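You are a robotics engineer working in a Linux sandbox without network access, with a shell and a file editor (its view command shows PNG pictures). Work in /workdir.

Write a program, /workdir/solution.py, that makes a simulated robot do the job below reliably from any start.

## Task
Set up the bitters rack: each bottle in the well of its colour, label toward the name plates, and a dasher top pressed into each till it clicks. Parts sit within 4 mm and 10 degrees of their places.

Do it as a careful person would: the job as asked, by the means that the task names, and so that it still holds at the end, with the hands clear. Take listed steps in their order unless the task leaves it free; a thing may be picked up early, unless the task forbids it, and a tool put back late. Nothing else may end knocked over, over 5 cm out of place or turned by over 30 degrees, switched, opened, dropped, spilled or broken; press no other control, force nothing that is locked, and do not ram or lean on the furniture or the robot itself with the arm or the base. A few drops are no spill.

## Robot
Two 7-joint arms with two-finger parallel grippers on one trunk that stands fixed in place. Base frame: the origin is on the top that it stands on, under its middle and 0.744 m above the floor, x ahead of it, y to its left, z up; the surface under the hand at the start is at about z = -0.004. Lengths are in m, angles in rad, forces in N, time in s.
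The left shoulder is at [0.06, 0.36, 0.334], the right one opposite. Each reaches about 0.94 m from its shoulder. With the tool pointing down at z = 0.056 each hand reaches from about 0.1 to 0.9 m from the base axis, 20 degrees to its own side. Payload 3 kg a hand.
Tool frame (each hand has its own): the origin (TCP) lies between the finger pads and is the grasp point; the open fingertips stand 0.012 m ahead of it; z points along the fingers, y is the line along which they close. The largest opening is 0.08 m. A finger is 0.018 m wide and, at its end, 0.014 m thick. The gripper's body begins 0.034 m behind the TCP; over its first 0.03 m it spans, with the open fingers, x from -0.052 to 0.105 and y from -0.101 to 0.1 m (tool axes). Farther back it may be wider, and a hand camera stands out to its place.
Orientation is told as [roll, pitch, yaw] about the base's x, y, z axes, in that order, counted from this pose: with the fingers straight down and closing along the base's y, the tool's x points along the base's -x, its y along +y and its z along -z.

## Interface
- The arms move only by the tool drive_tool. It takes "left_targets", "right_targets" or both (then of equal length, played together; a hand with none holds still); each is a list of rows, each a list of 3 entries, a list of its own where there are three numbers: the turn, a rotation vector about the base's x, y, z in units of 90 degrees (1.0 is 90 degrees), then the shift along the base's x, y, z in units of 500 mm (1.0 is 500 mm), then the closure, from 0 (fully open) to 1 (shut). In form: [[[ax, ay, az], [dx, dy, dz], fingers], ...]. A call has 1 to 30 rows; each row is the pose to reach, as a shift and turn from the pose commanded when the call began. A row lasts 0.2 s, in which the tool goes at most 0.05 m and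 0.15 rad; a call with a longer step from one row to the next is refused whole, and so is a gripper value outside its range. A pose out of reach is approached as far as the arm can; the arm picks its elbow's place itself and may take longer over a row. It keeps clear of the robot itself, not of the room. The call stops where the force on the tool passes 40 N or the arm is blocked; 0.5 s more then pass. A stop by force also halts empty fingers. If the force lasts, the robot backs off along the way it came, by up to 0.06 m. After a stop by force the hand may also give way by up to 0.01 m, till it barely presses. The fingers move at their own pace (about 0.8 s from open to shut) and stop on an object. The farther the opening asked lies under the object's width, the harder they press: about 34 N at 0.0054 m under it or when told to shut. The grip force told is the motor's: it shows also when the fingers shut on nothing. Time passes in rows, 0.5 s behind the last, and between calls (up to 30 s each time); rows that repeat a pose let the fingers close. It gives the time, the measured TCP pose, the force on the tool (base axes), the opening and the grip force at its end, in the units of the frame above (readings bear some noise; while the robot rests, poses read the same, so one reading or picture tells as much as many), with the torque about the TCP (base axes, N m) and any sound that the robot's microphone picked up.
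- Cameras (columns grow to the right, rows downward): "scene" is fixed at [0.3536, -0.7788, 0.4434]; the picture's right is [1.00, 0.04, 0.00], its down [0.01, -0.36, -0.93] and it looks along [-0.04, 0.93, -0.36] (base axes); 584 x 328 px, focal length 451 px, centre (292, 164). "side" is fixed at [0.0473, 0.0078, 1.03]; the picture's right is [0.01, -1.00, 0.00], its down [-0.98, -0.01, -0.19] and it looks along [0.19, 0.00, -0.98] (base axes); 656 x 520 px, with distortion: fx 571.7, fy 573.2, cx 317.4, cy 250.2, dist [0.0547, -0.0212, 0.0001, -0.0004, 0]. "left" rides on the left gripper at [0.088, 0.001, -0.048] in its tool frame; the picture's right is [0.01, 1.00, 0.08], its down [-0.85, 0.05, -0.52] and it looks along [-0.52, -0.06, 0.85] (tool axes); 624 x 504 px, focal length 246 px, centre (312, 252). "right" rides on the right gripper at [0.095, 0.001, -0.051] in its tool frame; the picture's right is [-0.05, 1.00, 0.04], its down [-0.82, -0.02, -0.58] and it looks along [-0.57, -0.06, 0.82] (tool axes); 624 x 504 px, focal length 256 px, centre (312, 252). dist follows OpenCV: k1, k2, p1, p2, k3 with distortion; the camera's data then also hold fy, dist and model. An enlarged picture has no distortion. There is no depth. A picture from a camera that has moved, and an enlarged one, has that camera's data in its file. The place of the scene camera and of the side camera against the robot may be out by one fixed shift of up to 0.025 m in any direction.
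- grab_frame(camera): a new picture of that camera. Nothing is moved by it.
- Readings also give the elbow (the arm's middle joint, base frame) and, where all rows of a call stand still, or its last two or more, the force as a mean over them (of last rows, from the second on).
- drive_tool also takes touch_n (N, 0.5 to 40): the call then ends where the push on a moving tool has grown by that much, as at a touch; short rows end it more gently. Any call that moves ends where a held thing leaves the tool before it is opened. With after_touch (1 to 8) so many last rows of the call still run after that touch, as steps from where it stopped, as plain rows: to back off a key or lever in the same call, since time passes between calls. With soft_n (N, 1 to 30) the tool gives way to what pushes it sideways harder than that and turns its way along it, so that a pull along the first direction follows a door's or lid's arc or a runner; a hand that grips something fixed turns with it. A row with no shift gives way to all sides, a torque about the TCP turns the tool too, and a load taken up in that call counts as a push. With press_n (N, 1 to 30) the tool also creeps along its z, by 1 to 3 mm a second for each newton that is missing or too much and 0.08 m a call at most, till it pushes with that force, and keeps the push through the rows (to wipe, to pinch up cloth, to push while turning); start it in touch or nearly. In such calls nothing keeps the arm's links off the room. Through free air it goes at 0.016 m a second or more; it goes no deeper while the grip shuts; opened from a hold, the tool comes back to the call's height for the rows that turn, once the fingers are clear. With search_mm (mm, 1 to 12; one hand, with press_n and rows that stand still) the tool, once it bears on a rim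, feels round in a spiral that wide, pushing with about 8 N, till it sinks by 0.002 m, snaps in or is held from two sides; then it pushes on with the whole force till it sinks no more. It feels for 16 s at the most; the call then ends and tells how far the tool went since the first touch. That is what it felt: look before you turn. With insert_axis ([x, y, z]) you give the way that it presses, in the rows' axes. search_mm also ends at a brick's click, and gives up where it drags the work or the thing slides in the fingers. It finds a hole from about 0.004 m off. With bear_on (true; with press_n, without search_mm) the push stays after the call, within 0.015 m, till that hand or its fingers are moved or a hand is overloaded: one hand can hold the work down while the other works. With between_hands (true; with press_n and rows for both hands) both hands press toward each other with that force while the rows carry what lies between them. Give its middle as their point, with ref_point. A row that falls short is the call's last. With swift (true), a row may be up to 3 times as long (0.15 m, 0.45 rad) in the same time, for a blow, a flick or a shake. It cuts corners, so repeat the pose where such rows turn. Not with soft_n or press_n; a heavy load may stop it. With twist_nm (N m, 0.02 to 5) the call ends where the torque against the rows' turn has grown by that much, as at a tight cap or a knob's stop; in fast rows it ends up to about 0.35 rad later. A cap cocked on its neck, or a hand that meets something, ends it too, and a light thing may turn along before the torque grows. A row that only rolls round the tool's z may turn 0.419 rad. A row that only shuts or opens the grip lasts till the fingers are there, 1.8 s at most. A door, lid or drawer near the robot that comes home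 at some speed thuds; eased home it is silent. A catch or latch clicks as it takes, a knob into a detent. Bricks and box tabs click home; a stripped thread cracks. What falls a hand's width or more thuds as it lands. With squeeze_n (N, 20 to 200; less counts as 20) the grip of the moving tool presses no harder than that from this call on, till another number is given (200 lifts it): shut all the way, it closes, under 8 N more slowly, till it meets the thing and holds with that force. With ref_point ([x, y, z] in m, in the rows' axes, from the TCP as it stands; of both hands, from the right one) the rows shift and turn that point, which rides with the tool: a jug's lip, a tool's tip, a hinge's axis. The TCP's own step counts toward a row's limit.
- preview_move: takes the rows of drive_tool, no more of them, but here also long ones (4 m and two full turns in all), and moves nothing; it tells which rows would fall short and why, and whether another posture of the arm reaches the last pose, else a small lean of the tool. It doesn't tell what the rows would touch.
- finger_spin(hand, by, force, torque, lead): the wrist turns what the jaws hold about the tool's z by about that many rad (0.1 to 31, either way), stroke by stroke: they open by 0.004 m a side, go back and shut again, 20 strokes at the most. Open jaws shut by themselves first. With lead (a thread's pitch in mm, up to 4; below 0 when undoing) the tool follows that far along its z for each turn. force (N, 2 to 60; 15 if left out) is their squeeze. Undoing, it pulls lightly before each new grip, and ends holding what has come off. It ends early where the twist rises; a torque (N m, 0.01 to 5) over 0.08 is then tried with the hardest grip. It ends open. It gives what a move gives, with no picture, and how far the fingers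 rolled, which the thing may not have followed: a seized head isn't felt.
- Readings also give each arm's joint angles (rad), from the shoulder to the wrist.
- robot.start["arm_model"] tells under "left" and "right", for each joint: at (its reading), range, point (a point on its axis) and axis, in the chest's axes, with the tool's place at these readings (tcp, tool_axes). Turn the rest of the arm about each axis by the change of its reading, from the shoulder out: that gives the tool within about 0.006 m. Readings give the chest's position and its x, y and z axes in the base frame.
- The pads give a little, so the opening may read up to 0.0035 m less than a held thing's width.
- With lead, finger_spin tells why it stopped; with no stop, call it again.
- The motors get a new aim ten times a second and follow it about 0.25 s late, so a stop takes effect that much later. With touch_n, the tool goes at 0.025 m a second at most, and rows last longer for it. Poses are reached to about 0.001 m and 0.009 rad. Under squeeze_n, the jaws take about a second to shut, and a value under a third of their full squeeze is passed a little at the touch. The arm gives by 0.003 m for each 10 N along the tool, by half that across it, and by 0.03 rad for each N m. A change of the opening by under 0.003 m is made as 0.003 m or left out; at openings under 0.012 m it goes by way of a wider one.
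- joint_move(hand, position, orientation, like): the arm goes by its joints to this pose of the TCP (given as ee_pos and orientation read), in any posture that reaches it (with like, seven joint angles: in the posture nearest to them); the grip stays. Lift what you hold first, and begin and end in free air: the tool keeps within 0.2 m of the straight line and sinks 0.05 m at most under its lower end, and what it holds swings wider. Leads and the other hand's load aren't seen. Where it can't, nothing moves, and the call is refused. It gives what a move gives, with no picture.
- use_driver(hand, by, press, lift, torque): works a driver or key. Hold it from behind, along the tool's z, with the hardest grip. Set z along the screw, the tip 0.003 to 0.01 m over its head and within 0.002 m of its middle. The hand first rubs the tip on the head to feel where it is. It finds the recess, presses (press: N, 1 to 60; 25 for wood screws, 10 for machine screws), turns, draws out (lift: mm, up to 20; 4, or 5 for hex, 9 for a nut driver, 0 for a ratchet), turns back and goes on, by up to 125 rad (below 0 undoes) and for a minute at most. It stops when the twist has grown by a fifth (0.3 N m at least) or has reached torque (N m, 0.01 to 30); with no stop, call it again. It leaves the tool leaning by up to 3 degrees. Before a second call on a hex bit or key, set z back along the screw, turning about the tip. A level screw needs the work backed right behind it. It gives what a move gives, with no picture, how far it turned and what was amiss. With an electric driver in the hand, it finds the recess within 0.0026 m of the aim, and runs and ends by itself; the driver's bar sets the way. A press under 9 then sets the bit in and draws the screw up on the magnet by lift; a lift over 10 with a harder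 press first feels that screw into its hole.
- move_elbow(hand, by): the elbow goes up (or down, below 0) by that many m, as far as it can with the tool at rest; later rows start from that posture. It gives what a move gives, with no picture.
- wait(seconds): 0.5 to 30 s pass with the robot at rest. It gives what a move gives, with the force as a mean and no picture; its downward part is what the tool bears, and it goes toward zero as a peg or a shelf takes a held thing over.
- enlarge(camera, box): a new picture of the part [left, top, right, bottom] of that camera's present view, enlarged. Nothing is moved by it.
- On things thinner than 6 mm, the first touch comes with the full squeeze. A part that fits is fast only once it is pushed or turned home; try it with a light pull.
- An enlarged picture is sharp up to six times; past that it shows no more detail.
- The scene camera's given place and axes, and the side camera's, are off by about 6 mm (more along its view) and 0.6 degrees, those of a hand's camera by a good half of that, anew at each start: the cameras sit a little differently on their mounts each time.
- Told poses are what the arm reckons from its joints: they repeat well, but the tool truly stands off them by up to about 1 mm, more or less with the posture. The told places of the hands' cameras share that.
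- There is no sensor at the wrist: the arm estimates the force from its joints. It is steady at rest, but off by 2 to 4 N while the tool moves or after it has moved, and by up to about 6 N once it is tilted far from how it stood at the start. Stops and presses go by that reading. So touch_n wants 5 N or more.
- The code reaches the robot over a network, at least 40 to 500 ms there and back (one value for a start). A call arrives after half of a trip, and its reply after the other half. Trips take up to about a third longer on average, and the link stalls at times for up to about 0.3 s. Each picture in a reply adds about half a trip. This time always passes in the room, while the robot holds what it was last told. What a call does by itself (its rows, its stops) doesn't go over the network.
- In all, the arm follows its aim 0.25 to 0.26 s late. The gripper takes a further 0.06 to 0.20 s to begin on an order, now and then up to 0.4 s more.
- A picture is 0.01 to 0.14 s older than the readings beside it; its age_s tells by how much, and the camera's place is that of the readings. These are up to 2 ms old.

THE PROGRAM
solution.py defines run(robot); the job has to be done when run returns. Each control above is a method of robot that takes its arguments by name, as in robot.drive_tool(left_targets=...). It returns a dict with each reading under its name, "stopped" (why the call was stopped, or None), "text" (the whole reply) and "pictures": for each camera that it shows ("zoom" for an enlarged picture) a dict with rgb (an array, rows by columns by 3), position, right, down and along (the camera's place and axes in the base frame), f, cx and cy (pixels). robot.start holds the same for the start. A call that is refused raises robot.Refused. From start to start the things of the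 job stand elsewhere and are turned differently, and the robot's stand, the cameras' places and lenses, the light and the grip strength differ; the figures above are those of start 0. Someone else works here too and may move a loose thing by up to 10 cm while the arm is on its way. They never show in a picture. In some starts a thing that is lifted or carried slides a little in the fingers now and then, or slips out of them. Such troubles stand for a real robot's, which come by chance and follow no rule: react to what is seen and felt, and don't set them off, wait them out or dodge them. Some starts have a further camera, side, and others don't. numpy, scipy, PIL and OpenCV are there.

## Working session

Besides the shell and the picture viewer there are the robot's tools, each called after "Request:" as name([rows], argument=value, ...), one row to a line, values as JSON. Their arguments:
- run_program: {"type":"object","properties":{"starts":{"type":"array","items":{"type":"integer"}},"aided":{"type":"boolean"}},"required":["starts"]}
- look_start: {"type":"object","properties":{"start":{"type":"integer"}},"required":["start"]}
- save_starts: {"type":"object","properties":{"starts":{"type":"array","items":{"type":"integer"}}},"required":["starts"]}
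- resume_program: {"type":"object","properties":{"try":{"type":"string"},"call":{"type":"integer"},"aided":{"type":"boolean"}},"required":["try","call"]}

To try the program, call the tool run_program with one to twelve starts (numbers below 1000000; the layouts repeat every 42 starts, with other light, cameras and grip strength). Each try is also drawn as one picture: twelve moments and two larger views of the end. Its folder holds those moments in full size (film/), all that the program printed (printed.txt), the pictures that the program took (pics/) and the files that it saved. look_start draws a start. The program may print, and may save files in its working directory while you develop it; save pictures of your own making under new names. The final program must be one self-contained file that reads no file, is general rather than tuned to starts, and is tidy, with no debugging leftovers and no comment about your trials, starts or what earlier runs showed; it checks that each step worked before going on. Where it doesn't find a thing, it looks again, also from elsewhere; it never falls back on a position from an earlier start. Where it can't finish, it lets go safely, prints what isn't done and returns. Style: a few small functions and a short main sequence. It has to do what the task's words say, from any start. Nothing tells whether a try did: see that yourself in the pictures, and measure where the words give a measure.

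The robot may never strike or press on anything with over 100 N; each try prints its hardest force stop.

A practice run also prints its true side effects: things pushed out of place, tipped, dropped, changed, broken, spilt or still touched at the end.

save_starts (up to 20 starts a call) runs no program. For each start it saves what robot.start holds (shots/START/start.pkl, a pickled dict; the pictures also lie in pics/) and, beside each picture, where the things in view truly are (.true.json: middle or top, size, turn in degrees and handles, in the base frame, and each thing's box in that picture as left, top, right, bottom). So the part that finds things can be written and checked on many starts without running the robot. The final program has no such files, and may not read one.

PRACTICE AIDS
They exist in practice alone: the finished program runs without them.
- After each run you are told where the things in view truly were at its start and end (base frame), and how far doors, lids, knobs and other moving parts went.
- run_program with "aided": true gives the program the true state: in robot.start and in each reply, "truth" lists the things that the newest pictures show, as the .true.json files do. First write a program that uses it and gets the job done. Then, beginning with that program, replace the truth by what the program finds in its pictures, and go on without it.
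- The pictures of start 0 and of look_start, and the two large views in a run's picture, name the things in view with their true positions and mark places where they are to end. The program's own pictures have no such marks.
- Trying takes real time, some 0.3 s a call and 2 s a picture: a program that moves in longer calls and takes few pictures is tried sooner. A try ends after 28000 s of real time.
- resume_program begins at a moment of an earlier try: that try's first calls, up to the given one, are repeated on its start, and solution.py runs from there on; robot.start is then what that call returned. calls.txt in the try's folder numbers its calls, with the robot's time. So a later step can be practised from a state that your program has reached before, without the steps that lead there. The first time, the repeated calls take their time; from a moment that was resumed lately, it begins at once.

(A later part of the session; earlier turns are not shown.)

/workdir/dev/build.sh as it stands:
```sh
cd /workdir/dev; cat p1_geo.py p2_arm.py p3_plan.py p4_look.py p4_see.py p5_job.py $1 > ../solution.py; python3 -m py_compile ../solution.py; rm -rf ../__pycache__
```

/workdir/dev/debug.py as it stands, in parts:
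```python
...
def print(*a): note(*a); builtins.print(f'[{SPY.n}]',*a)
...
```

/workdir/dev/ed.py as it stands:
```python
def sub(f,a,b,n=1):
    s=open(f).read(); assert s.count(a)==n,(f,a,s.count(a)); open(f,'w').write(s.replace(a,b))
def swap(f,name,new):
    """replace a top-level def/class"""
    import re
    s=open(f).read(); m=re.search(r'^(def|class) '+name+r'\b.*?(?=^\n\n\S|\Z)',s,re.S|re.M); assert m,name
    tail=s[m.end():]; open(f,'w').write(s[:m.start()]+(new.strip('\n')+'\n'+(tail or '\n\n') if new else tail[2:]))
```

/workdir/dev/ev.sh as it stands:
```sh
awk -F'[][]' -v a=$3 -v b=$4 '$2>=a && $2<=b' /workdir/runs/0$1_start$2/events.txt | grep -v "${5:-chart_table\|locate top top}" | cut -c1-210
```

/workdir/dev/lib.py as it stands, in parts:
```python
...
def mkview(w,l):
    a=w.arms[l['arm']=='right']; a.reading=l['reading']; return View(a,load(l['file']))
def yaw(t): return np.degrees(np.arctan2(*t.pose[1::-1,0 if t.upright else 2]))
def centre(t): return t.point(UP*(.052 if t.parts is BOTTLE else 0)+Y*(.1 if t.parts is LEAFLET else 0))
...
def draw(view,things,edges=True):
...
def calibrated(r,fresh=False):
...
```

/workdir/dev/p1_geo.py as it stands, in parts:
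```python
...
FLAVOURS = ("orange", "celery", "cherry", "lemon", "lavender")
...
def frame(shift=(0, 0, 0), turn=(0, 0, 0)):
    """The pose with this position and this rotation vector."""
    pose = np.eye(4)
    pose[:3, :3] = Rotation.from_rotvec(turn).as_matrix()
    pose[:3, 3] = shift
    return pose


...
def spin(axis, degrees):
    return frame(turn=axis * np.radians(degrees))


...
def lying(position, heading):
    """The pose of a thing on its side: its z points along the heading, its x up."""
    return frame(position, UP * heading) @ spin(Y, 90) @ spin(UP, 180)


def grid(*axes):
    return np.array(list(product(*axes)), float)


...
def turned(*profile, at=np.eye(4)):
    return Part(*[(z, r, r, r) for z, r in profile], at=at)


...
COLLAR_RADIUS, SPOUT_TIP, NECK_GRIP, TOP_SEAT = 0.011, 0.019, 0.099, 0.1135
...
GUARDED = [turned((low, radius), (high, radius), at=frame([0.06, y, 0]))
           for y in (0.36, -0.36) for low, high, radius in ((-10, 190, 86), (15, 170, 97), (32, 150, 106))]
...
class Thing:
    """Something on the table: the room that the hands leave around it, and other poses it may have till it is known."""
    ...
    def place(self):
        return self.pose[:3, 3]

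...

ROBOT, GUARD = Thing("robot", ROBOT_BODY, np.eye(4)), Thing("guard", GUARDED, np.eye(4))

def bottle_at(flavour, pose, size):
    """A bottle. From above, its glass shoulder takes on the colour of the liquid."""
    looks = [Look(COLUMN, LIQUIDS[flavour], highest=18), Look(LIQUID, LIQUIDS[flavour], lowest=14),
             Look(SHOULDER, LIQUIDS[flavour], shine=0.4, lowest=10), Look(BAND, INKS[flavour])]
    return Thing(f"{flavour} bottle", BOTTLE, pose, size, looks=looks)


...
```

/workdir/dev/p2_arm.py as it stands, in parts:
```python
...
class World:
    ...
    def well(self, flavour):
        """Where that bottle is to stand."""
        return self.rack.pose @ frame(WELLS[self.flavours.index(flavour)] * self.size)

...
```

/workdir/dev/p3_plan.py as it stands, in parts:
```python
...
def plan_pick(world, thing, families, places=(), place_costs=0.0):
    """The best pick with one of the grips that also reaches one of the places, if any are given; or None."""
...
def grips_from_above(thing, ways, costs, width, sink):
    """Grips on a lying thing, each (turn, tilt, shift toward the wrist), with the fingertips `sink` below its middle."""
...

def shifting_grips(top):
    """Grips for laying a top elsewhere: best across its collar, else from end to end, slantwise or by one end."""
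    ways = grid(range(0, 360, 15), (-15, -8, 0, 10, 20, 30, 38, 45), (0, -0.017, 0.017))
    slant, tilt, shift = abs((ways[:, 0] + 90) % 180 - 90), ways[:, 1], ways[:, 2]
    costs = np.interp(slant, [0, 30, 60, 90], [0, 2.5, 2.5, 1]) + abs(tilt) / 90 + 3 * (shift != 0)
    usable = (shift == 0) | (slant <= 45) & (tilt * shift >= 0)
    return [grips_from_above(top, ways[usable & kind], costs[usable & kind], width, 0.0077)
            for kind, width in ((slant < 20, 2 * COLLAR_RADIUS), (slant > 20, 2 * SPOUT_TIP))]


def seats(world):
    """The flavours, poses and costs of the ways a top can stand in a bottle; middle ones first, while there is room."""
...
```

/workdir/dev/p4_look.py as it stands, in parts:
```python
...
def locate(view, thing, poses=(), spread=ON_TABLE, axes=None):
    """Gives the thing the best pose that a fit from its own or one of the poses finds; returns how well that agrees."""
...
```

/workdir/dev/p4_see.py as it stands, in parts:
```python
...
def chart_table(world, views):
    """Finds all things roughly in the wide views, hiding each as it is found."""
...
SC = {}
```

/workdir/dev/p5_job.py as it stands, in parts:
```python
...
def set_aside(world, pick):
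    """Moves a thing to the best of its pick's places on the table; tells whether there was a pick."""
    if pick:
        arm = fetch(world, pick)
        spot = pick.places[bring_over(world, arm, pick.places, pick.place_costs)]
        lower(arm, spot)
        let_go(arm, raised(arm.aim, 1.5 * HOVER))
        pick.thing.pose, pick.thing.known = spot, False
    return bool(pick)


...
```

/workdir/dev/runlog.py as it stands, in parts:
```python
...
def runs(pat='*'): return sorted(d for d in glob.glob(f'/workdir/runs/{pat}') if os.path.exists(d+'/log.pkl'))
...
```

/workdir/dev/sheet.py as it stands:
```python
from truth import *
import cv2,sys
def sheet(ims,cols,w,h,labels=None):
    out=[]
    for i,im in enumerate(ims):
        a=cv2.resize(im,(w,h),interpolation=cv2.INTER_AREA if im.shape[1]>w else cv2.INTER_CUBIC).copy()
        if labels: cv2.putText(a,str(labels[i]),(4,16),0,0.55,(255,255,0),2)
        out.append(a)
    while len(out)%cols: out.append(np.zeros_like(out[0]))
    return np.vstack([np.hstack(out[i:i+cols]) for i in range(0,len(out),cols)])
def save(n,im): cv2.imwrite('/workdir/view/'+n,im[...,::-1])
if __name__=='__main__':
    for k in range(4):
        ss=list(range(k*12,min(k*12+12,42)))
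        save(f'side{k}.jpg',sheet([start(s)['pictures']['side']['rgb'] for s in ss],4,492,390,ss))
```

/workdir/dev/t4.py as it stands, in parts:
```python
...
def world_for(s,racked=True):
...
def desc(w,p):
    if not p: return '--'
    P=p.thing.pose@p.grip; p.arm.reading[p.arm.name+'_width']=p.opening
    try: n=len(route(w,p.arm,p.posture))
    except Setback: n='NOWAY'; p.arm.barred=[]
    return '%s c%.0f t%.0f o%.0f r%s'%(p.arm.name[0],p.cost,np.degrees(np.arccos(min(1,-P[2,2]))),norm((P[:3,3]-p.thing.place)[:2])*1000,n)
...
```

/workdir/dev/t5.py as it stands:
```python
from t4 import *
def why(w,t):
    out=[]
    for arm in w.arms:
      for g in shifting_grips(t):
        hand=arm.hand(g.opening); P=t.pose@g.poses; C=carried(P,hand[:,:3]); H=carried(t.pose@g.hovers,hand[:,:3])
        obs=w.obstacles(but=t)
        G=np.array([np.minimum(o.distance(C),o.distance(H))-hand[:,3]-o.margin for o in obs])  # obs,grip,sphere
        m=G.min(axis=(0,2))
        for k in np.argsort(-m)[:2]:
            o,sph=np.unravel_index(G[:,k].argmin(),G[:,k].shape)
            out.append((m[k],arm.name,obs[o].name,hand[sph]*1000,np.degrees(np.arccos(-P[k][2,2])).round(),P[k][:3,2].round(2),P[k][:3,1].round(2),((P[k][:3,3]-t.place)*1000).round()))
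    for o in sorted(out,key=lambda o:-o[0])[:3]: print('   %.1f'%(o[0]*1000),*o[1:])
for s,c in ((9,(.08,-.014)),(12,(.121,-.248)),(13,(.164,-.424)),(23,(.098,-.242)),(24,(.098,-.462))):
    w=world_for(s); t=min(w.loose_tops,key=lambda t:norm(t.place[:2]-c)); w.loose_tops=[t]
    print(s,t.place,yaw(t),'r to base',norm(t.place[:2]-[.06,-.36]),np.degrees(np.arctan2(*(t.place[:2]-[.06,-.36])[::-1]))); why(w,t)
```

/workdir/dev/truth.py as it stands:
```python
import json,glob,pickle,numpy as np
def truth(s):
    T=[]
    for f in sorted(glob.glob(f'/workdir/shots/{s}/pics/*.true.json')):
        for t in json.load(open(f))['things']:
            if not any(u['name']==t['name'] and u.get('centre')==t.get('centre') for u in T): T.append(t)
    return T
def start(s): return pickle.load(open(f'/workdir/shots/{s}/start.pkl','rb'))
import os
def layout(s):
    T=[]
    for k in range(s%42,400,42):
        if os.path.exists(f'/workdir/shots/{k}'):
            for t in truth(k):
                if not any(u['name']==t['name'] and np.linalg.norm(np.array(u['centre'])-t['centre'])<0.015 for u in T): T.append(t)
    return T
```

```bash
cd /workdir/dev; cat ed.py; python3 - <<'E'
from ed import *
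sub('p3_plan.py','(-15, -8, 0, 10, 20, 30, 38, 45), (0, -0.017, 0.017))','(-25, -18, -10, 0, 10, 20, 30, 38, 45), (0, -0.017, 0.017))')
E
OMP_NUM_THREADS=1 python3 t5.py; cat > t6.py <<'E'
from t4 import *
for s,c in ((9,(.08,-.014)),(12,(.121,-.248)),(13,(.164,-.424)),(23,(.098,-.242)),(24,(.098,-.462))):
  for m in (0,8,16,30):
    GUARD.parts=[turned((low, radius-m), (high, radius-m), at=frame([0.06, y, 0])) for y in (0.36, -0.36) for low, high, radius in ((-10, 190, 86), (15, 170, 97), (32, 150, 106))]
    w=world_for(s); t=min(w.loose_tops,key=lambda t:norm(t.place[:2]-c)); w.loose_tops=[t]; t0=time.time()
    o=[plan_pick(w,t,shifting_grips(t)) for k in range(2)]
    print(s,m,[desc(w,p) for p in o],o[0] and o[0].posture,'%.0fs'%(time.time()-t0))
    if all(o): break
E
OMP_NUM_THREADS=1 python3 t6.py; cat ../runs/017_start9/printed.txt
```

```text
def sub(f,a,b,n=1):
    s=open(f).read(); assert s.count(a)==n,(f,a,s.count(a)); open(f,'w').write(s.replace(a,b))
def swap(f,name,new):
    """replace a top-level def/class"""
    import re
    s=open(f).read(); m=re.search(r'^(def|class) '+name+r'\b.*?(?=^\n\n\S|\Z)',s,re.S|re.M); assert m,name
    tail=s[m.end():]; open(f,'w').write(s[:m.start()]+(new.strip('\n')+'\n'+(tail or '\n\n') if new else tail[2:]))
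9 [ 0.08 -0.01  0.  ] -129.0 r to base 0.3465775526487542 86.69178646612797
   2.0 left robot [-41.   0. -73.  16.] 25.0 [-0.34 -0.25 -0.91] [ 0.59 -0.81  0.  ] [13. 10.  7.]
   2.0 right robot [-41.   0. -73.  16.] 25.0 [-0.34 -0.25 -0.91] [ 0.59 -0.81  0.  ] [13. 10.  7.]
   -3.2 left robot [-41.   0. -73.  16.] 18.0 [-0.31 -0.03 -0.95] [ 0.1  -0.99  0.  ] [16.  2.  7.]
12 [ 0.12 -0.25  0.01] 26.0 r to base 0.12753430910935298 61.42539500990087
   3.1 left table [  6.   -19.81   9.     3.  ] 25.0 [-0.38 -0.19 -0.91] [ 0.44 -0.9   0.  ] [16.  8.  7.]
   3.1 right table [  6.   -19.81   9.     3.  ] 25.0 [-0.38 -0.19 -0.91] [ 0.44 -0.9   0.  ] [16.  8.  7.]
   3.1 left table [  6.   -27.81   9.     3.  ] 25.0 [-0.32 -0.28 -0.91] [ 0.66 -0.75  0.  ] [13. 11.  7.]
13 [ 0.16 -0.42  0.01] -115.0 r to base 0.12211470017979 -31.6075022462489
   0.6 left guard [-41.   0. -58.  16.] 25.0 [-0.14  0.4  -0.91] [-0.94 -0.34  0.  ] [  6. -16.   7.]
   0.6 right guard [-41.   0. -58.  16.] 25.0 [-0.14  0.4  -0.91] [-0.94 -0.34  0.  ] [  6. -16.   7.]
   -6.0 left guard [-41.   0. -58.  16.] 18.0 [-0.11  0.29 -0.95] [-0.94 -0.34  0.  ] [  6. -16.   6.]
23 [ 0.1  -0.24  0.01] -37.0 r to base 0.12396773773849389 72.14968169778317
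   2.3 left table [  6.   -27.39   9.     3.  ] 25.0 [ 0.06 -0.42 -0.91] [0.99 0.14 0.  ] [-2. 17.  7.]
   2.3 right table [  6.   -27.39   9.     3.  ] 25.0 [ 0.06 -0.42 -0.91] [0.99 0.14 0.  ] [-2. 17.  7.]
   -0.6 left guard [-14. -84. -41.   7.] 25.0 [ 0.17 -0.39 -0.91] [0.92 0.39 0.  ] [-7. 16.  7.]
24 [ 0.1  -0.46  0.  ] 132.0 r to base 0.10884851859350227 -69.56717132060132
   -11.7 left guard [-41.   0. -58.  16.] 25.0 [-0.19  0.38 -0.91] [-0.89 -0.45  0.  ] [  8. -15.   7.]
   -11.7 right guard [-41.   0. -58.  16.] 25.0 [-0.19  0.38 -0.91] [-0.89 -0.45  0.  ] [  8. -15.   7.]
   -11.7 left guard [-41.   0. -58.  16.] 25.0 [-0.09  0.41 -0.91] [-0.98 -0.21  0.  ] [  4. -17.   7.]
9 0 ['r c11 t25 o17 r1', 'r c11 t25 o17 r1'] [ 0.32  0.49  0.9   2.58 -0.22  0.64 -2.33] 1s
12 0 ['l c8 t25 o17 r2', 'l c8 t25 o17 r2'] [ 0.73  0.72  0.62  2.07  0.11  0.41 -1.57] 2s
13 0 ['--', 'r c16 t25 o17 r1'] None 1s
13 8 ['r c16 t18 o17 r1', 'r c15 t25 o17 r1'] [ 1.48 -0.47 -2.18  2.8   2.56 -0.41  1.09] 1s
23 0 ['l c13 t25 o17 r2', 'l c13 t25 o17 r2'] [ 1.68  0.56 -0.27  2.33 -0.61 -0.21  0.68] 1s
24 0 ['--', '--'] None 1s
24 8 ['--', '--'] None 1s
24 16 ['r c14 t25 o17 r1', 'r c14 t25 o17 r1'] [-1.14  0.46  0.41  2.72  2.61 -0.49  0.38] 1s
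[-0.162  0.531  1.302  2.417 -0.199  0.169 -0.737]
plate y [(-0.28, '92'), (-0.26, '69'), (-0.255, '53'), (-0.25, 'ok'), (-0.245, 'ok'), (-0.24, 'ok'), (-0.235, 'ok'), (-0.23, 'ok')]
plate x [(0.15, '85'), (0.16, '84'), (0.165, '82'), (0.17, '81'), (0.175, '79'), (0.18, '76'), (0.19, '72')]
base 45 [(0.025, '110'), (0.05, '121'), (0.08, '121'), (0.12, '121'), (0.16, '114'), (0.2, '81?he other arm'), (0.25, '131?he other arm')]
base 70 [(0.025, '109'), (0.05, '120'), (0.08, '120'), (0.12, '120'), (0.16, '112'), (0.2, '81?he other arm'), (0.25, '139?he other arm')]
base 90 [(0.025, '181?he shoulder)'), (0.05, '170?he shoulder)'), (0.08, '119'), (0.12, '119'), (0.16, '111'), (0.2, '81?he other arm'), (0.25, '131?he other arm')]
[ 0.386 -0.4    0.086  2.611  0.782  1.604 -2.423]
post 0 [(0.0, '35'), (0.02, '59'), (0.04, '70'), (0.06, '61'), (0.08, '49'), (0.1, '43'), (0.12, '31'), (0.14, '26'), (0.17, '20'), (0.2, '13')]
post 30 [(0.0, '35'), (0.02, '59'), (0.04, '70'), (0.06, '61'), (0.08, '49'), (0.1, '46'), (0.12, '31'), (0.14, '28'), (0.17, '21'), (0.2, '16')]
[ 0.656 -0.222  0.237  2.374  0.276  1.166 -2.391]
hand 180 [(0.0, '79'), (0.02, '79'), (0.04, '70'), (0.06, '68'), (0.08, '50'), (0.1, '49'), (0.12, '41'), (0.14, '40'), (0.17, '30'), (0.2, '27')]
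[ 2.136 -0.693 -0.967  2.543 -0.332  1.138 -3.239]
hand 90 [(0.0, '120'), (0.02, '120'), (0.04, '108'), (0.06, '100'), (0.08, '95'), (0.1, '91'), (0.12, '86'), (0.14, '82'), (0.17, '75'), (0.2, '69')]
```

```bash
cd /workdir/dev; python3 - <<'E'
from ed import *
swap('p3_plan.py','shifting_grips','''
def shifting_grips(top):
    """Grips for laying a top elsewhere: best across its collar, else from end to end, slantwise or by one end."""
    turns = range(0, 360, 15)
    ways = np.vstack([grid(turns, (-25, -18, -10, 0, 10, 20, 30, 38, 45), [0]),
                      grid(turns, (-27, -22), [-0.0235]), grid(turns, (30, 42), [0.022])])
    slant, tilt, by_end = abs((ways[:, 0] + 90) % 180 - 90), ways[:, 1], ways[:, 2] != 0
    costs = np.interp(slant, [0, 30, 60, 90], [0, 2.5, 2.5, 1]) + abs(tilt) / 90 + by_end * np.where(slant > 45, 99, 3)
    return [grips_from_above(top, ways[kind & (costs < 99)], costs[kind & (costs < 99)], width, 0.0077)
            for kind, width in ((slant < 20, 2 * COLLAR_RADIUS), (slant > 20, 2 * SPOUT_TIP))]
''')
sub('p3_plan.py','''    costs = np.interp(slant, [0, 30, 60, 90], [0, 2.5, 2.5, 1]) + abs(tilt) / 90 + by_end * np.where(slant > 45, 99, 3)
    return [grips_from_above(top, ways[kind & (costs < 99)], costs[kind & (costs < 99)], width, 0.0077)
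            for kind, width in ((slant < 20, 2 * COLLAR_RADIUS), (slant > 20, 2 * SPOUT_TIP))]''','''    costs = np.interp(slant, [0, 30, 60, 90], [0, 2.5, 2.5, 1]) + abs(tilt) / 90 + 3 * by_end
    narrow, wide = slant < 20, (slant > 20) & ~(by_end & (slant > 45))
    return [grips_from_above(top, ways[kind], costs[kind], width, 0.0077)
            for kind, width in ((narrow, 2 * COLLAR_RADIUS), (wide, 2 * SPOUT_TIP))]''')
sub('p1_geo.py','Thing("guard", GUARDED, np.eye(4))','Thing("guard", GUARDED, np.eye(4), margin=0.0)')
E
OMP_NUM_THREADS=1 python3 t5.py; OMP_NUM_THREADS=1 python3 t6.py; OMP_NUM_THREADS=1 python3 -c "
from lib import *
print((lying(np.zeros(3),0)@spin(Y,28))[:3,2])"; cat e1.py
```

```text
9 [ 0.08 -0.01  0.  ] -129.0 r to base 0.3465775526487542 86.69178646612797
   3.4 left table [ 6.   19.19  9.    3.  ] 22.0 [-0.3  -0.22 -0.93] [ 0.59 -0.81  0.  ] [18. 13.  7.]
   3.4 right table [ 6.   19.19  9.    3.  ] 22.0 [-0.3  -0.22 -0.93] [ 0.59 -0.81  0.  ] [18. 13.  7.]
   3.0 left table [ 94.67   2.99 -59.11  24.  ] 27.0 [-0.29 -0.35 -0.89] [ 0.78 -0.63 -0.  ] [14. 18.  7.]
12 [ 0.12 -0.25  0.01] 26.0 r to base 0.12753430910935298 61.42539500990087
   3.0 left table [  6.   -19.81   9.     3.  ] 22.0 [-0.34 -0.16 -0.93] [ 0.44 -0.9   0.  ] [22. 11.  7.]
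   3.0 left table [  6.   -19.81   9.     3.  ] 22.0 [-0.28 -0.25 -0.93] [ 0.66 -0.75  0.  ] [18. 16.  7.]
   3.0 right table [  6.   -19.81   9.     3.  ] 22.0 [-0.34 -0.16 -0.93] [ 0.44 -0.9   0.  ] [22. 11.  7.]
13 [ 0.16 -0.42  0.01] -115.0 r to base 0.12211470017979 -31.6075022462489
   3.2 left table [  6.  -27.5   9.    3. ] 22.0 [-0.13  0.35 -0.93] [-0.94 -0.34  0.  ] [  8. -22.   7.]
   3.2 right table [  6.  -27.5   9.    3. ] 22.0 [-0.13  0.35 -0.93] [-0.94 -0.34  0.  ] [  8. -22.   7.]
   2.8 left table [ 94.67   2.99 -59.11  24.  ] 27.0 [-0.16  0.43 -0.89] [-0.94 -0.34  0.  ] [  8. -22.   7.]
23 [ 0.1  -0.24  0.01] -37.0 r to base 0.12396773773849389 72.14968169778317
   2.2 left table [  6.   -27.39   9.     3.  ] 22.0 [ 0.15 -0.34 -0.93] [0.92 0.39 0.  ] [-9. 22.  7.]
   2.2 right table [  6.   -27.39   9.     3.  ] 22.0 [ 0.15 -0.34 -0.93] [0.92 0.39 0.  ] [-9. 22.  7.]
   2.2 left table [  6.   -35.39   9.     3.  ] 22.0 [ 0.05 -0.37 -0.93] [0.99 0.14 0.  ] [-3. 23.  7.]
24 [ 0.1  -0.46  0.  ] 132.0 r to base 0.10884851859350227 -69.56717132060132
   0.2 left guard [-41.   0. -58.  16.] 27.0 [-0.21  0.4  -0.89] [-0.89 -0.45  0.  ] [ 11. -21.   7.]
   0.2 left guard [-41.   0. -58.  16.] 27.0 [-0.09  0.44 -0.89] [-0.98 -0.21  0.  ] [  5. -23.   7.]
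   -0.6 left guard [-41.   0. -58.  16.] 27.0 [-0.3   0.34 -0.89] [-0.74 -0.67 -0.  ] [ 16. -18.   7.]
9 0 ['r c9 t27 o23 r2', 'r c9 t27 o23 r2'] [ 0.47  0.51  0.82  2.47 -0.26  0.78 -2.5 ] 1s
12 0 ['l c7 t27 o24 r2', 'l c7 t27 o24 r2'] [ 0.72  0.71  0.61  2.08  0.21  0.42 -1.68] 1s
13 0 ['r c15 t22 o23 r1', 'r c15 t22 o23 r1'] [-0.48  0.43 -0.56  2.73 -2.52 -0.51 -0.44] 1s
23 0 ['l c12 t27 o23 r2', 'l c12 t27 o23 r2'] [ 1.75  0.57 -0.32  2.38 -0.47 -0.29  0.57] 1s
24 0 ['--', '--'] None 0s
24 8 ['r c13 t22 o24 r1', 'r c14 t22 o24 r1'] [-0.36  0.51 -0.77  2.72 -2.6  -0.48 -0.83] 1s
[0.88 0.   0.47]
from lib import *
ims=[]
for r in runs(sys.argv[1]+'*'):
    L=log(r); w=blank(); S=[l for l in L if l['tag']=='survey'][:6]; V=[mkview(w,l) for l in S]; T=sum((l['truth'] for l in S),[])
    t0=time.time(); chart_table(w,V); t1=time.time(); print(r[-11:],w.flavours==list(FLAVOURS),err(w.rack,T))
    C=[mkview(w,l) for l in L if l['tag']=='calib']
    for v in V: balance(v)
    for v in V+C: v.hide([v.hand,*w.bottles.values()],.006)
    calibrate(w,V+C); u=[u for u in T if 'rack' in u['name']][0]
    print('  cal',len(C),err(w.rack,T),'z %.1f'%((w.height-u['foot_top_z'][0])*1000),'s %.4f'%(w.size/u['size'][0]*.35),[(a.mount_error*1000).ravel().round(1) for a in w.arms],'%.1f %.1f s'%(t1-t0,time.time()-t1),np.array([agreement(v,w.rack) for v in V+C]))
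    if C: ims.append(draw(C[0],[w.rack]))
    chart_table(w,V); print('  ',{k:np.round(np.float64(v),1).tolist() for k,v in SC.items()}); print('  ',[(t.name[:3],err(t,T,180)[:3 if t in w.fixtures else 2].round(0).tolist()) for t in w.things()[1:]])
    ims.append(draw(V[1],w.things(),False))
save('a.jpg',sheet(ims[:8],4,420,339))
```

```bash
cd /workdir/dev; python3 - <<'E'
from ed import *
sub('p1_geo.py','((-10, 190, 86), (15, 170, 97), (32, 150, 106))','((-10, 190, 81), (15, 170, 92), (32, 150, 101))')
sub('p1_geo.py','Thing("guard", GUARDED, np.eye(4), margin=0.0)','Thing("guard", GUARDED, np.eye(4))')
sub('t6.py','(0,8,16,30)','(5,8,16)')
E
OMP_NUM_THREADS=1 python3 t6.py
cat > e12.py <<'E'
from lib import *
ims=[]
for r in runs('015_start5')+runs('015_start8'):
    w,L=calibrated(r); S=[l for l in L if l['tag']=='survey']
    n=0
    for i in range(0,len(S)-5,6):
        T=sum((l['truth'] for l in S[i:i+6]),[]); F=[u for u in T if 'bottle' in u['name'] and u['tilt']>45]
        if not F: continue
        n+=1
        if n>2: break
        u=F[0]; fl=u['name'].split()[0]
        w.racked={t['name'].split()[0] for t in T if 'bottle' in t['name'] and t['centre'][2]-w.height>.06}
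        for k in w.racked: w.bottles[k]=bottle_at(k,w.well(k),w.size)
        chart_table(w,[mkview(w,l) for l in S[i:i+6]]); b=w.bottles[fl]
        print(r[-10:],S[i]['call'],fl,u['centre'],u['yaw'],u['tilt'],{k:np.round(np.float64(SC[k]),1).tolist() for k in FLAVOURS if k not in w.racked},centre(b),b.upright,len(b.guesses))
        for l in [l for l in L if l['tag']=='bottle' and fl in l['name'] and l['call']>S[i]['call']][:2]:
            v=mkview(w,l); c=replace(b); t0=time.time(); s=locate(v,c,c.guesses)
            print('    ',l['call'],'%.2f'%s,(centre(c)-u['centre'])*1000,yaw(c),c.upright,'%.1fs'%(time.time()-t0)); ims.append(draw(v,[c]))
save('a.jpg',sheet(ims[:8],4,420,339))
E
OMP_NUM_THREADS=1 python3 e12.py
```

```text
9 5 ['r c9 t27 o23 r2', 'r c9 t27 o23 r2'] [ 0.47  0.51  0.82  2.47 -0.26  0.78 -2.5 ] 1s
12 5 ['l c7 t27 o24 r2', 'l c7 t27 o24 r2'] [ 0.72  0.71  0.61  2.08  0.21  0.42 -1.68] 1s
13 5 ['r c14 t22 o23 r1', 'r c14 t22 o23 r1'] [-0.48  0.43 -0.56  2.73 -2.52 -0.51 -0.44] 1s
23 5 ['l c11 t27 o23 r2', 'l c11 t27 o23 r2'] [ 1.75  0.57 -0.32  2.38 -0.46 -0.29  0.57] 1s
24 5 ['--', '--'] None 0s
24 8 ['--', '--'] None 1s
24 16 ['r c12 t22 o24 r1', 'r c12 t22 o24 r1'] [-0.28  0.55 -0.87  2.74 -2.49 -0.51 -0.96] 1s
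015_start5 115 celery [0.466, 0.285, 0.021] 74.0 90 {'celery': [2.9, 3.7], 'cherry': [4.5, 2.5], 'lemon': [4.0, 2.6], 'lavender': [4.8, 2.4]} [0.43 0.29 0.02] False 14
     144 0.61 [-29.72   9.36   0.68] 163.7925665548781 False 0.7s
     176 0.72 [0.17 1.01 0.68] -18.13864226239962 False 0.7s
015_start5 148 celery [0.466, 0.285, 0.021] 74.0 90 {'celery': [2.8, 3.7], 'cherry': [4.5, 2.5], 'lemon': [4.1, 2.5], 'lavender': [4.7, 2.5]} [0.43 0.29 0.02] False 14
     176 0.72 [0.17 1.   0.68] -18.100628329994066 False 0.6s
     206 0.78 [0.68 0.83 0.68] -16.526481192015734 False 0.6s
015_start8 156 lemon [0.493, 0.467, 0.022] -63.0 90 {'lemon': [2.3, 3.2], 'lavender': [4.6, 2.9]} [0.49 0.46 0.02] False 14
     182 0.59 [ 2.01  0.86 -0.61] 26.80343750970151 False 0.6s
     250 0.76 [ 1.15  0.18 -0.61] 26.835296816684213 False 0.6s
015_start8 224 lemon [0.493, 0.467, 0.022] -63.0 90 {'lemon': [3.2, 3.9], 'lavender': [4.7, 3.0]} [0.5  0.46 0.02] False 14
     250 0.76 [ 1.15  0.19 -0.61] 26.842041572288036 False 0.6s
     308 0.62 [ 1.14  0.57 -0.61] 26.726545172987848 False 0.6s
```

View /workdir/view/a.jpg

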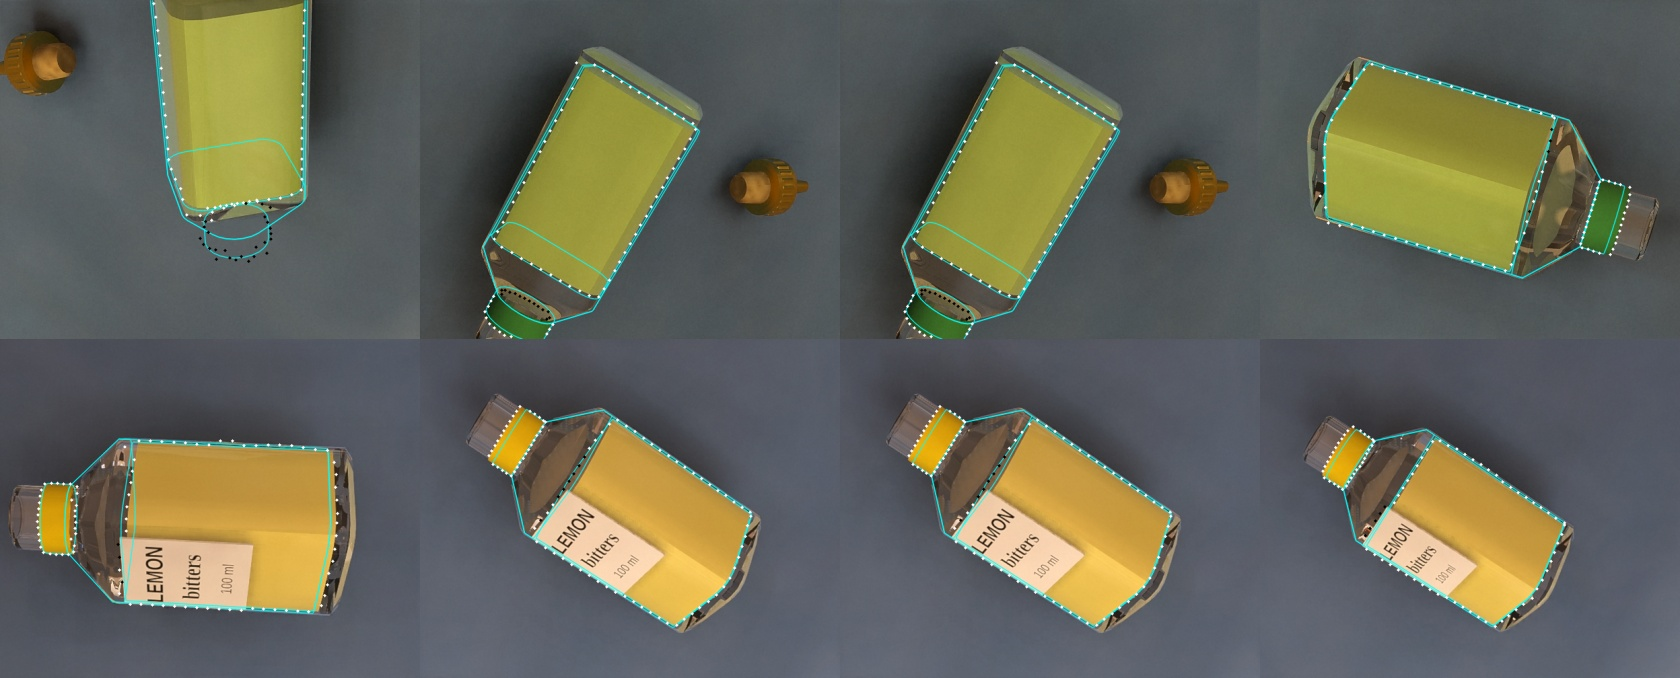

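```bash
cd /workdir/dev; python3 - <<'E'
from ed import *
sub('p5_job.py','''        pick.thing.pose, pick.thing.known = spot, False
''','''        pick.thing.pose, pick.thing.known = spot, False
        pick.thing.guesses = [spot @ spin(spot[2, :3], turn) for turn in (-30, 30)]
''')
E
sh build.sh debug.py
```

```text
(no output)
```

Request:
run_program(starts=[0,5,9,12], aided=true)

```text
start 0: the program ran to its end; ended at 1220 s after 499 calls; force stops 0; side effects: none; picture: runs/018_start0/film.png
truly, at the start (base frame, m): bitters rack middle [0.403, -0.018, 0.015], turned -103.0 degrees; orange bitters bottle middle [0.324, 0.339, 0.048], turned -173.0 degrees; celery bitters bottle middle [0.239, -0.256, 0.048], turned -32.0 degrees; cherry bitters bottle middle [0.1, 0.078, 0.048], turned -80.0 degrees; lemon bitters bottle middle [0.377, 0.228, 0.048], turned -62.0 degrees; lavender bitters bottle middle [0.012, -0.129, 0.048], turned 47.0 degrees; dasher top middle [0.262, 0.102, 0.007], turned 40.0 degrees; dasher top middle [0.187, 0.195, 0.007], turned 89.0 degrees; dasher top middle [0.159, 0.118, 0.007], turned -92.0 degrees; dasher top middle [0.087, -0.072, 0.007], turned -158.0 degrees; dasher top middle [0.285, -0.062, 0.007], turned 73.0 degrees; leaflet middle [0.59, -0.052, 0.134], turned -99.0 degrees
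truly, at the end (base frame, m): bitters rack middle [0.403, -0.018, 0.015], turned -103.0 degrees; orange bitters bottle middle [0.448, 0.113, 0.061], turned -104.0 degrees; celery bitters bottle middle [0.431, 0.047, 0.061], turned -104.0 degrees; cherry bitters bottle middle [0.415, -0.021, 0.061], turned -103.0 degrees; lemon bitters bottle middle [0.4, -0.087, 0.061], turned -104.0 degrees; lavender bitters bottle middle [0.384, -0.155, 0.061], turned -105.0 degrees; dasher top middle [0.384, -0.155, 0.121], turned -73.0 degrees; dasher top middle [0.448, 0.113, 0.121], turned 92.0 degrees; dasher top middle [0.415, -0.021, 0.121], turned 18.0 degrees; dasher top middle [0.431, 0.047, 0.121], turned 174.0 degrees; dasher top middle [0.4, -0.087, 0.121], turned -128.0 degrees
[205] Setback: the left arm has no clear way.
[415] Setback: the top is not where it was.
[497] real 987 cpu 272

start 5: the program ran to its end; ended at 1427 s after 635 calls; force stops 0; side effects: dasher on the floor; picture: runs/018_start5/film.png
truly, at the start (base frame, m): bitters rack middle [0.393, -0.133, 0.015], turned 79.0 degrees; orange bitters bottle middle [0.095, -0.107, 0.047], turned -28.0 degrees; celery bitters bottle middle [0.389, 0.309, 0.047], turned 113.0 degrees; cherry bitters bottle middle [0.282, 0.174, 0.047], turned -110.0 degrees; lemon bitters bottle middle [0.185, -0.258, 0.047], turned -148.0 degrees; lavender bitters bottle middle [0.19, 0.06, 0.047], turned 105.0 degrees; dasher top middle [0.503, 0.072, 0.006], turned 145.0 degrees; dasher top middle [0.413, 0.157, 0.006], turned -82.0 degrees; dasher top middle [0.286, 0.023, 0.006], turned -180.0 degrees; dasher top middle [0.354, -0.394, 0.006], turned -84.0 degrees; dasher top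 middle [0.272, -0.178, 0.006], turned 37.0 degrees; leaflet middle [0.605, -0.177, 0.138], turned -105.0 degrees; dasher block middle [0.221, -0.108, 0.004], turned -103.0 degrees
truly, at the end (base frame, m): bitters rack middle [0.393, -0.133, 0.015], turned 79.0 degrees; orange bitters bottle middle [0.354, -0.267, 0.061], turned 77.0 degrees; celery bitters bottle middle [0.367, -0.199, 0.061], turned 82.0 degrees; cherry bitters bottle middle [0.381, -0.132, 0.061], turned 79.0 degrees; lemon bitters bottle middle [0.393, -0.062, 0.061], turned 78.0 degrees; lavender bitters bottle middle [0.406, 0.005, 0.061], turned 79.0 degrees; dasher top middle [0.453, -0.185, 0.006], turned -156.0 degrees; dasher top middle [0.406, 0.005, 0.121], turned 65.0 degrees; dasher top middle [0.611, -0.849, -0.734], turned 21.0 degrees; dasher top middle [0.393, -0.062, 0.121], turned 140.0 degrees; dasher top middle [0.354, -0.267, 0.121], turned 19.0 degrees
[230] Setback: the top is not where it was.
[261] Setback: the top is not where it was.
[349] Setback: the top left the fingers.
[424] Setback: the top is not where it was.
[451] Setback: the top is not where it was.
[471] Setback: the top is not where it seemed to be.
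[503] Setback: no further top is in sight and within reach.
[521] Setback: no further top is in sight and within reach.
[540] Setback: no further top is in sight and within reach.
[559] Setback: no further top is in sight and within reach.
[578] Setback: no further top is in sight and within reach.
[596] Setback: no further top is in sight and within reach.
[614] Setback: no further top is in sight and within reach.
[632] Setback: no further top is in sight and within reach.
[635] Not done: the orange bottle has no top clicked in.
[635] Not done: the celery bottle has no top clicked in.
[635] Not done: the cherry bottle has no top clicked in.
[635] real 1237 cpu 413

start 9: the program ran to its end; ended at 1567 s after 762 calls; force stops 0; side effects: none; picture: runs/018_start9/film.png
truly, at the start (base frame, m): bitters rack middle [0.459, 0.126, 0.009], turned -94.0 degrees; orange bitters bottle middle [0.289, 0.295, 0.041], turned 9.0 degrees; celery bitters bottle middle [0.542, 0.368, 0.041], turned -13.0 degrees; cherry bitters bottle middle [0.339, 0.073, 0.041], turned -67.0 degrees; lemon bitters bottle middle [0.328, 0.38, 0.041], turned 67.0 degrees; lavender bitters bottle middle [0.291, -0.149, 0.041], turned 129.0 degrees; dasher top middle [0.173, -0.208, 0.001], turned -139.0 degrees; dasher top middle [0.08, -0.014, 0.001], turned -129.0 degrees; dasher top middle [0.175, 0.077, 0.001], turned 112.0 degrees; dasher top middle [0.356, 0.009, 0.001], turned -9.0 degrees; dasher top middle [0.243, -0.059, 0.001], turned -11.0 degrees; leaflet middle [0.69, 0.094, 0.115], turned -104.0 degrees; dasher block middle [0.264, 0.089, -0.002], turned -114.0 degrees
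truly, at the end (base frame, m): bitters rack middle [0.459, 0.126, 0.009], turned -94.0 degrees; orange bitters bottle middle [0.481, 0.259, 0.054], turned -92.0 degrees; celery bitters bottle middle [0.476, 0.193, 0.054], turned -94.0 degrees; cherry bitters bottle middle [0.471, 0.126, 0.054], turned -94.0 degrees; lemon bitters bottle middle [0.468, 0.058, 0.054], turned -94.0 degrees; lavender bitters bottle middle [0.463, -0.009, 0.054], turned -96.0 degrees; dasher top middle [0.468, 0.058, 0.112], turned -26.0 degrees; dasher top middle [0.476, 0.193, 0.112], turned -55.0 degrees; dasher top middle [0.463, -0.009, 0.112], turned -59.0 degrees; dasher top middle [0.481, 0.259, 0.112], turned -44.0 degrees; dasher top middle [0.471, 0.126, 0.112], turned -55.0 degrees
[99] Setback: the celery bottle did not go down all the way.
[236] Setback: the lavender bottle left the fingers.
[359] Setback: the lavender bottle left the fingers.
[420] Setback: the lavender bottle left the fingers.
[676] Setback: no further top is in sight and within reach.
[706] Setback: the top left the fingers.
[762] real 1347 cpu 435

start 12: the program ran to its end; ended at 1236 s after 556 calls; force stops 0; side effects: none; picture: runs/018_start12/film.png
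truly, at the start (base frame, m): bitters rack middle [0.399, 0.087, 0.015], turned -84.0 degrees; orange bitters bottle middle [0.131, -0.051, 0.049], turned 131.0 degrees; celery bitters bottle middle [0.212, 0.362, 0.049], turned 88.0 degrees; cherry bitters bottle middle [0.467, 0.349, 0.049], turned 21.0 degrees; lemon bitters bottle middle [0.312, -0.195, 0.049], turned 11.0 degrees; lavender bitters bottle middle [0.09, 0.142, 0.049], turned -46.0 degrees; dasher top middle [0.494, 0.083, 0.007], turned 71.0 degrees; dasher top middle [0.121, -0.248, 0.007], turned 26.0 degrees; dasher top middle [0.172, -0.139, 0.007], turned 112.0 degrees; dasher top middle [0.253, 0.26, 0.007], turned -175.0 degrees; dasher top middle [0.278, 0.141, 0.007], turned 38.0 degrees; leaflet middle [0.692, 0.129, 0.123], turned -92.0 degrees; dasher block middle [0.264, -0.026, 0.004], turned -92.0 degrees
truly, at the end (base frame, m): bitters rack middle [0.399, 0.087, 0.015], turned -84.0 degrees; orange bitters bottle middle [0.398, 0.23, 0.063], turned -86.0 degrees; celery bitters bottle middle [0.406, 0.159, 0.063], turned -83.0 degrees; cherry bitters bottle middle [0.413, 0.089, 0.063], turned -83.0 degrees; lemon bitters bottle middle [0.42, 0.017, 0.063], turned -83.0 degrees; lavender bitters bottle middle [0.428, -0.054, 0.063], turned -87.0 degrees; dasher top middle [0.413, 0.089, 0.124], turned -99.0 degrees; dasher top middle [0.406, 0.159, 0.124], turned 72.0 degrees; dasher top middle [0.398, 0.23, 0.124], turned 154.0 degrees; dasher top middle [0.428, -0.054, 0.124], turned -63.0 degrees; dasher top middle [0.42, 0.017, 0.124], turned -72.0 degrees
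[220] Setback: the top is not where it was.
[391] Setback: no further top is in sight and within reach.
[410] Setback: no further top is in sight and within reach.
[429] Setback: no further top is in sight and within reach.
[449] Setback: no further top is in sight and within reach.
[468] Setback: no further top is in sight and within reach.
[486] Setback: no further top is in sight and within reach.
[556] real 1105 cpu 350
```

```bash
cd /workdir/dev; sh ev.sh 18 5 195 485
```

```text
[198] fetch top l c7.4 w20.5 tilt 28
[203] locate held_top top 0.69 [-0.2 -0.1 -0.5] [ 0.  -0.  -0.3]
[203] locate held_top lavender bottle 0.65 [ 1.4 -0.9 -1.1] [-0. -0.  0.]
[205] lower [0.1, 0.3, -0.9]
[208] locate put_top top 0.77 [0.1 0.3 0. ] [ 0.  0. -0.]
[208] plan top [0.286 0.023 0.007] right [ 0.98  0.33  0.22  2.53 -1.58  0.66 -0.49]
[215] locate re_top top 0.95 [ 0.1 -0.7  0. ] [0. 0. 0.]
[219] fetch top r c9.4 w20.5 tilt 37
[224] locate held_top top 0.83 [-0.5  0.9 -1.8] [ 0.  -0.  -0.4]
[224] locate held_top cherry bottle 0.69 [0.5 0.4 0.2] [ 0. -0.  0.]
[227] ! drive_tool right stopped in row 3 (right hand): it sank and bears again, or is held from two sides; the com {'ince the first touch': [-0.0001, 0.0019, -0.0051]}
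[227] lower [0.1, 2.4, 2.5]
[230] locate put_top top 0.23 [0. 0. 0.] [0. 0. 0.]
[230] Setback: the top is not where it was.
[231] ! drive_tool right  {'heard': 'thud'}
[257] plan top [ 0.353 -0.393  0.007] right [-0.83  0.27  0.3   2.71  0.88  0.81  0.26]
[261] locate re_top top 0.00 [0. 0. 0.] [0. 0. 0.]
[261] Setback: the top is not where it was.
[284] plan top [ 0.319 -0.438  0.007] right [-0.47  0.2   0.12  2.7   0.09  0.77  0.09]
[287] locate re_top top 0.72 [ 0.2 -0.1  0. ] [ 0.   0.  -0.2]
[291] fetch top r c12.7 w20.5 tilt 30
[297] lower [-0.3, 0.3, -0.5]
[304] plan top [0.344 0.207 0.007] left [0.02 0.33 0.11 2.58 0.78 0.91 0.27]
[307] locate re_top top 0.79 [-0.4  0.4  0. ] [ 0.  0. -0.]
[311] fetch top l c6.2 w20.7 tilt 45
[317] locate held_top top 0.79 [ 0.4 -0.6  0.1] [-0.  -0.   0.8]
[317] locate held_top lemon bottle 0.64 [-0.  -0.1  0.1] [-0.  0. -0.]
[319] lower [0.5, -0.3, -1.4]
[322] locate put_top top 0.65 [ 2.8 -0.5  0. ] [0. 0. 0.]
[322] plan top [0.503 0.072 0.007] left [ 0.73  0.51 -0.16  2.12  0.19  0.69  0.07]
[327] locate re_top top 0.77 [-0.4  0.6  0. ] [ 0.   0.  -0.2]
[331] fetch top l c14.8 w22.0 tilt 10
[335] lower [0.0, -0.2, -0.3]
[339] plan top [0.462 0.276 0.007] right [ 1.22  0.99 -0.04  1.36 -1.    0.93 -1.05]
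[344] locate re_top top 0.84 [-0.6 -1.   0. ] [-0.  -0.   0.2]
[348] fetch top r c7.0 w20.5 tilt 45
[349] ! joint_move right stopped (right hand): the held thing left the tool; the commanded pose is now the measured {}
[349] Setback: the top left the fingers.
[371] plan top [ 0.272 -0.178  0.007] left [ 1.51  0.53 -0.27  2.22  0.13  0.26  0.51]
[377] locate re_top top 0.81 [-0.2  0.3  0. ] [0.  0.  1.6]
[381] fetch top l c16.9 w37.4 tilt 10
[388] lower [-0.2, 0.2, 0.4]
[393] plan top [0.459 0.42  0.007] left [ 0.18  0.49 -0.05  2.25 -0.62  1.07 -0.35]
[396] locate re_top top 0.78 [-0.1 -0.2  0. ] [ 0.   0.  -0.1]
[400] fetch top l c7.0 w20.7 tilt 45
[406] locate held_top top 0.84 [-0.1 -0.4 -2.2] [ 0.  -0.   0.4]
[406] locate held_top orange bottle 0.70 [ 0.5 -0.7 -0.1] [-0. -0. -0.]
[408] lower [0.9, 0.4, -0.3]
[411] locate put_top top 0.81 [1.3 0.7 0. ] [ 0.  0. -0.]
[416] locate press_top top 0.81 [0.6 0.3 0. ] [ 0.  0. -0.]
[418] ! drive_tool left  {'heard': 'snap'}
[420] locate press_top top 0.89 [ 1.3 -0.8  0. ] [ 0.  0. -0.]
[420] press_top orange
[424] locate press_top top 0.10 [0. 0. 0.] [0. 0. 0.]
[424] Setback: the top is not where it was.
[451] locate press_top top 0.25 [0. 0. 0.] [0. 0. 0.]
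[451] Setback: the top is not where it was.
[471] Setback: the top is not where it seemed to be.
```

```bash
cd /workdir/dev; sh ev.sh 18 5 231 257 zzz; sh ev.sh 18 5 424 525 zzz; sed -n '346,351p' ../runs/018_start5/calls.txt | cut -c1-250; cat pic.py; OMP_NUM_THREADS=1 python3 pic.py 4 420 18/5:224,230,254,257,424,451,471,322
```

```text
[231] ! drive_tool right  {'heard': 'thud'}
[246] chart_table {'rack': 4.7, 'leaflet': 16.3, 'block': [7.7, 7.0], 'lavender': [4.9, 2.4], 'lemon': [4.0, 2.4], 'cherry': [4.5, 2.4], 'celery': [3.6, 2.7], 'orange': [3.4, 1.9], 'tops': [5.6, 4.4, 3.5, 0.2]}
[248] locate top top 0.49 [-4.8 -5.5  0. ] [ 0.   0.  13.5]
[251] locate top top 0.83 [3.4 2.7 0. ] [ 0.   0.  37.4]
[254] locate top top 0.90 [-4.4  3.5  0. ] [  0.    0.  144.6]
[257] locate top top 0.83 [0.8 2.6 0. ] [-0.  -0.  -1.6]
[257] plan top [ 0.353 -0.393  0.007] right [-0.83  0.27  0.3   2.71  0.88  0.81  0.26]
[424] locate press_top top 0.10 [0. 0. 0.] [0. 0. 0.]
[424] Setback: the top is not where it was.
[440] chart_table {'rack': 4.5, 'leaflet': 17.2, 'block': [7.7, 7.0], 'lavender': [4.9, 2.4], 'lemon': [4.0, 2.4], 'cherry': [4.5, 2.4], 'celery': [3.6, 2.7], 'orange': [3.4, 1.9], 'tops': [2.8, 0.2]}
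[442] locate top top 0.21 [0. 0. 0.] [0. 0. 0.]
[444] locate top top 0.44 [0.9 0.3 0. ] [0.  0.  7.4]
[448] locate top top 0.86 [-4.4  0.1  0. ] [ -0.   0. -78.]
[451] locate press_top top 0.25 [0. 0. 0.] [0. 0. 0.]
[451] Setback: the top is not where it was.
[466] chart_table {'rack': 4.5, 'leaflet': 15.8, 'block': [7.7, 7.0], 'lavender': [4.9, 2.4], 'lemon': [4.0, 2.4], 'cherry': [4.5, 2.4], 'celery': [3.6, 2.7], 'orange': [3.4, 1.9], 'tops': [2.7, 0.2]}
[469] locate top top 0.28 [0. 0. 0.] [0. 0. 0.]
[471] locate top top 0.29 [0. 0. 0.] [0. 0. 0.]
[471] Setback: the top is not where it seemed to be.
[485] chart_table {'rack': 4.6, 'leaflet': 15.5, 'block': [7.7, 7.1], 'lavender': [4.9, 2.4], 'lemon': [4.0, 2.4], 'cherry': [4.5, 2.4], 'celery': [3.6, 2.7], 'orange': [3.4, 1.9], 'tops': [2.8, 0.3]}
[488] locate top top 0.82 [-3.9  0.   0. ] [  0.    0.  -78.3]
[492] locate press_top top 0.67 [ 0.2 -0.3  0. ] [ 0.  0. -0.]
[494] ! drive_tool right  {'heard': 'snap'}
[496] locate press_top top 0.68 [ 0.2 -0.8  0. ] [ 0.  0. -0.]
[496] press_top lemon
[499] locate press_top top 0.70 [-0.3 -1.9  0. ] [0. 0. 0.]
[501] ! drive_tool right  {'heard': 'snap'}
[503] locate press_top top 0.74 [ 0.6 -0.6  0. ] [ 0.  0. -0.]
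[503] press_top lavender
[503] Setback: no further top is in sight and within reach.
[519] chart_table {'rack': 4.6, 'leaflet': 16.7, 'block': [7.8, 7.1], 'lavender': [4.9, 2.4], 'lemon': [4.0, 2.4], 'cherry': [4.5, 2.4], 'celery': [3.6, 2.7], 'orange': [3.4, 1.9], 'tops': [2.8, 0.2]}
[521] locate top top 0.89 [-4.4  0.1  0. ] [ -0.    0.  -78.3]
[521] Setback: no further top is in sight and within reach.
346 846.8 s drive_tool
347 848.1 s drive_tool
348 849.7 s drive_tool
349 852.4 s joint_move
350 854.9 s drive_tool
351 857.8 s joint_move
from lib import *
# pic.py cols w run:call,call ... (draws the logged fits)
ims=[];lab=[]
for a in sys.argv[3:]:
    r,c=a.split(':'); r=r.split('/'); w,L=calibrated(f'/workdir/runs/{int(r[0]):03d}_start{r[1]}')
    for l in L:
        if str(l['call']) in c.split(','):
            T=[replace(w.rack,pose=P) if n=='rack' else top_at(P,w.size) if n=='top' else bottle_at(n.split()[0],P,w.size) for n,_,P,_ in l['fits']]
            ims.append(draw(mkview(w,l),T,False)); lab.append(f"{r[1]}:{l['call']} {l['tag']} "+' '.join('%.2f'%f[3] for f in l['fits']))
W=int(sys.argv[2]); save('a.jpg',sheet(ims,int(sys.argv[1]),W,W*504//624,lab))
```

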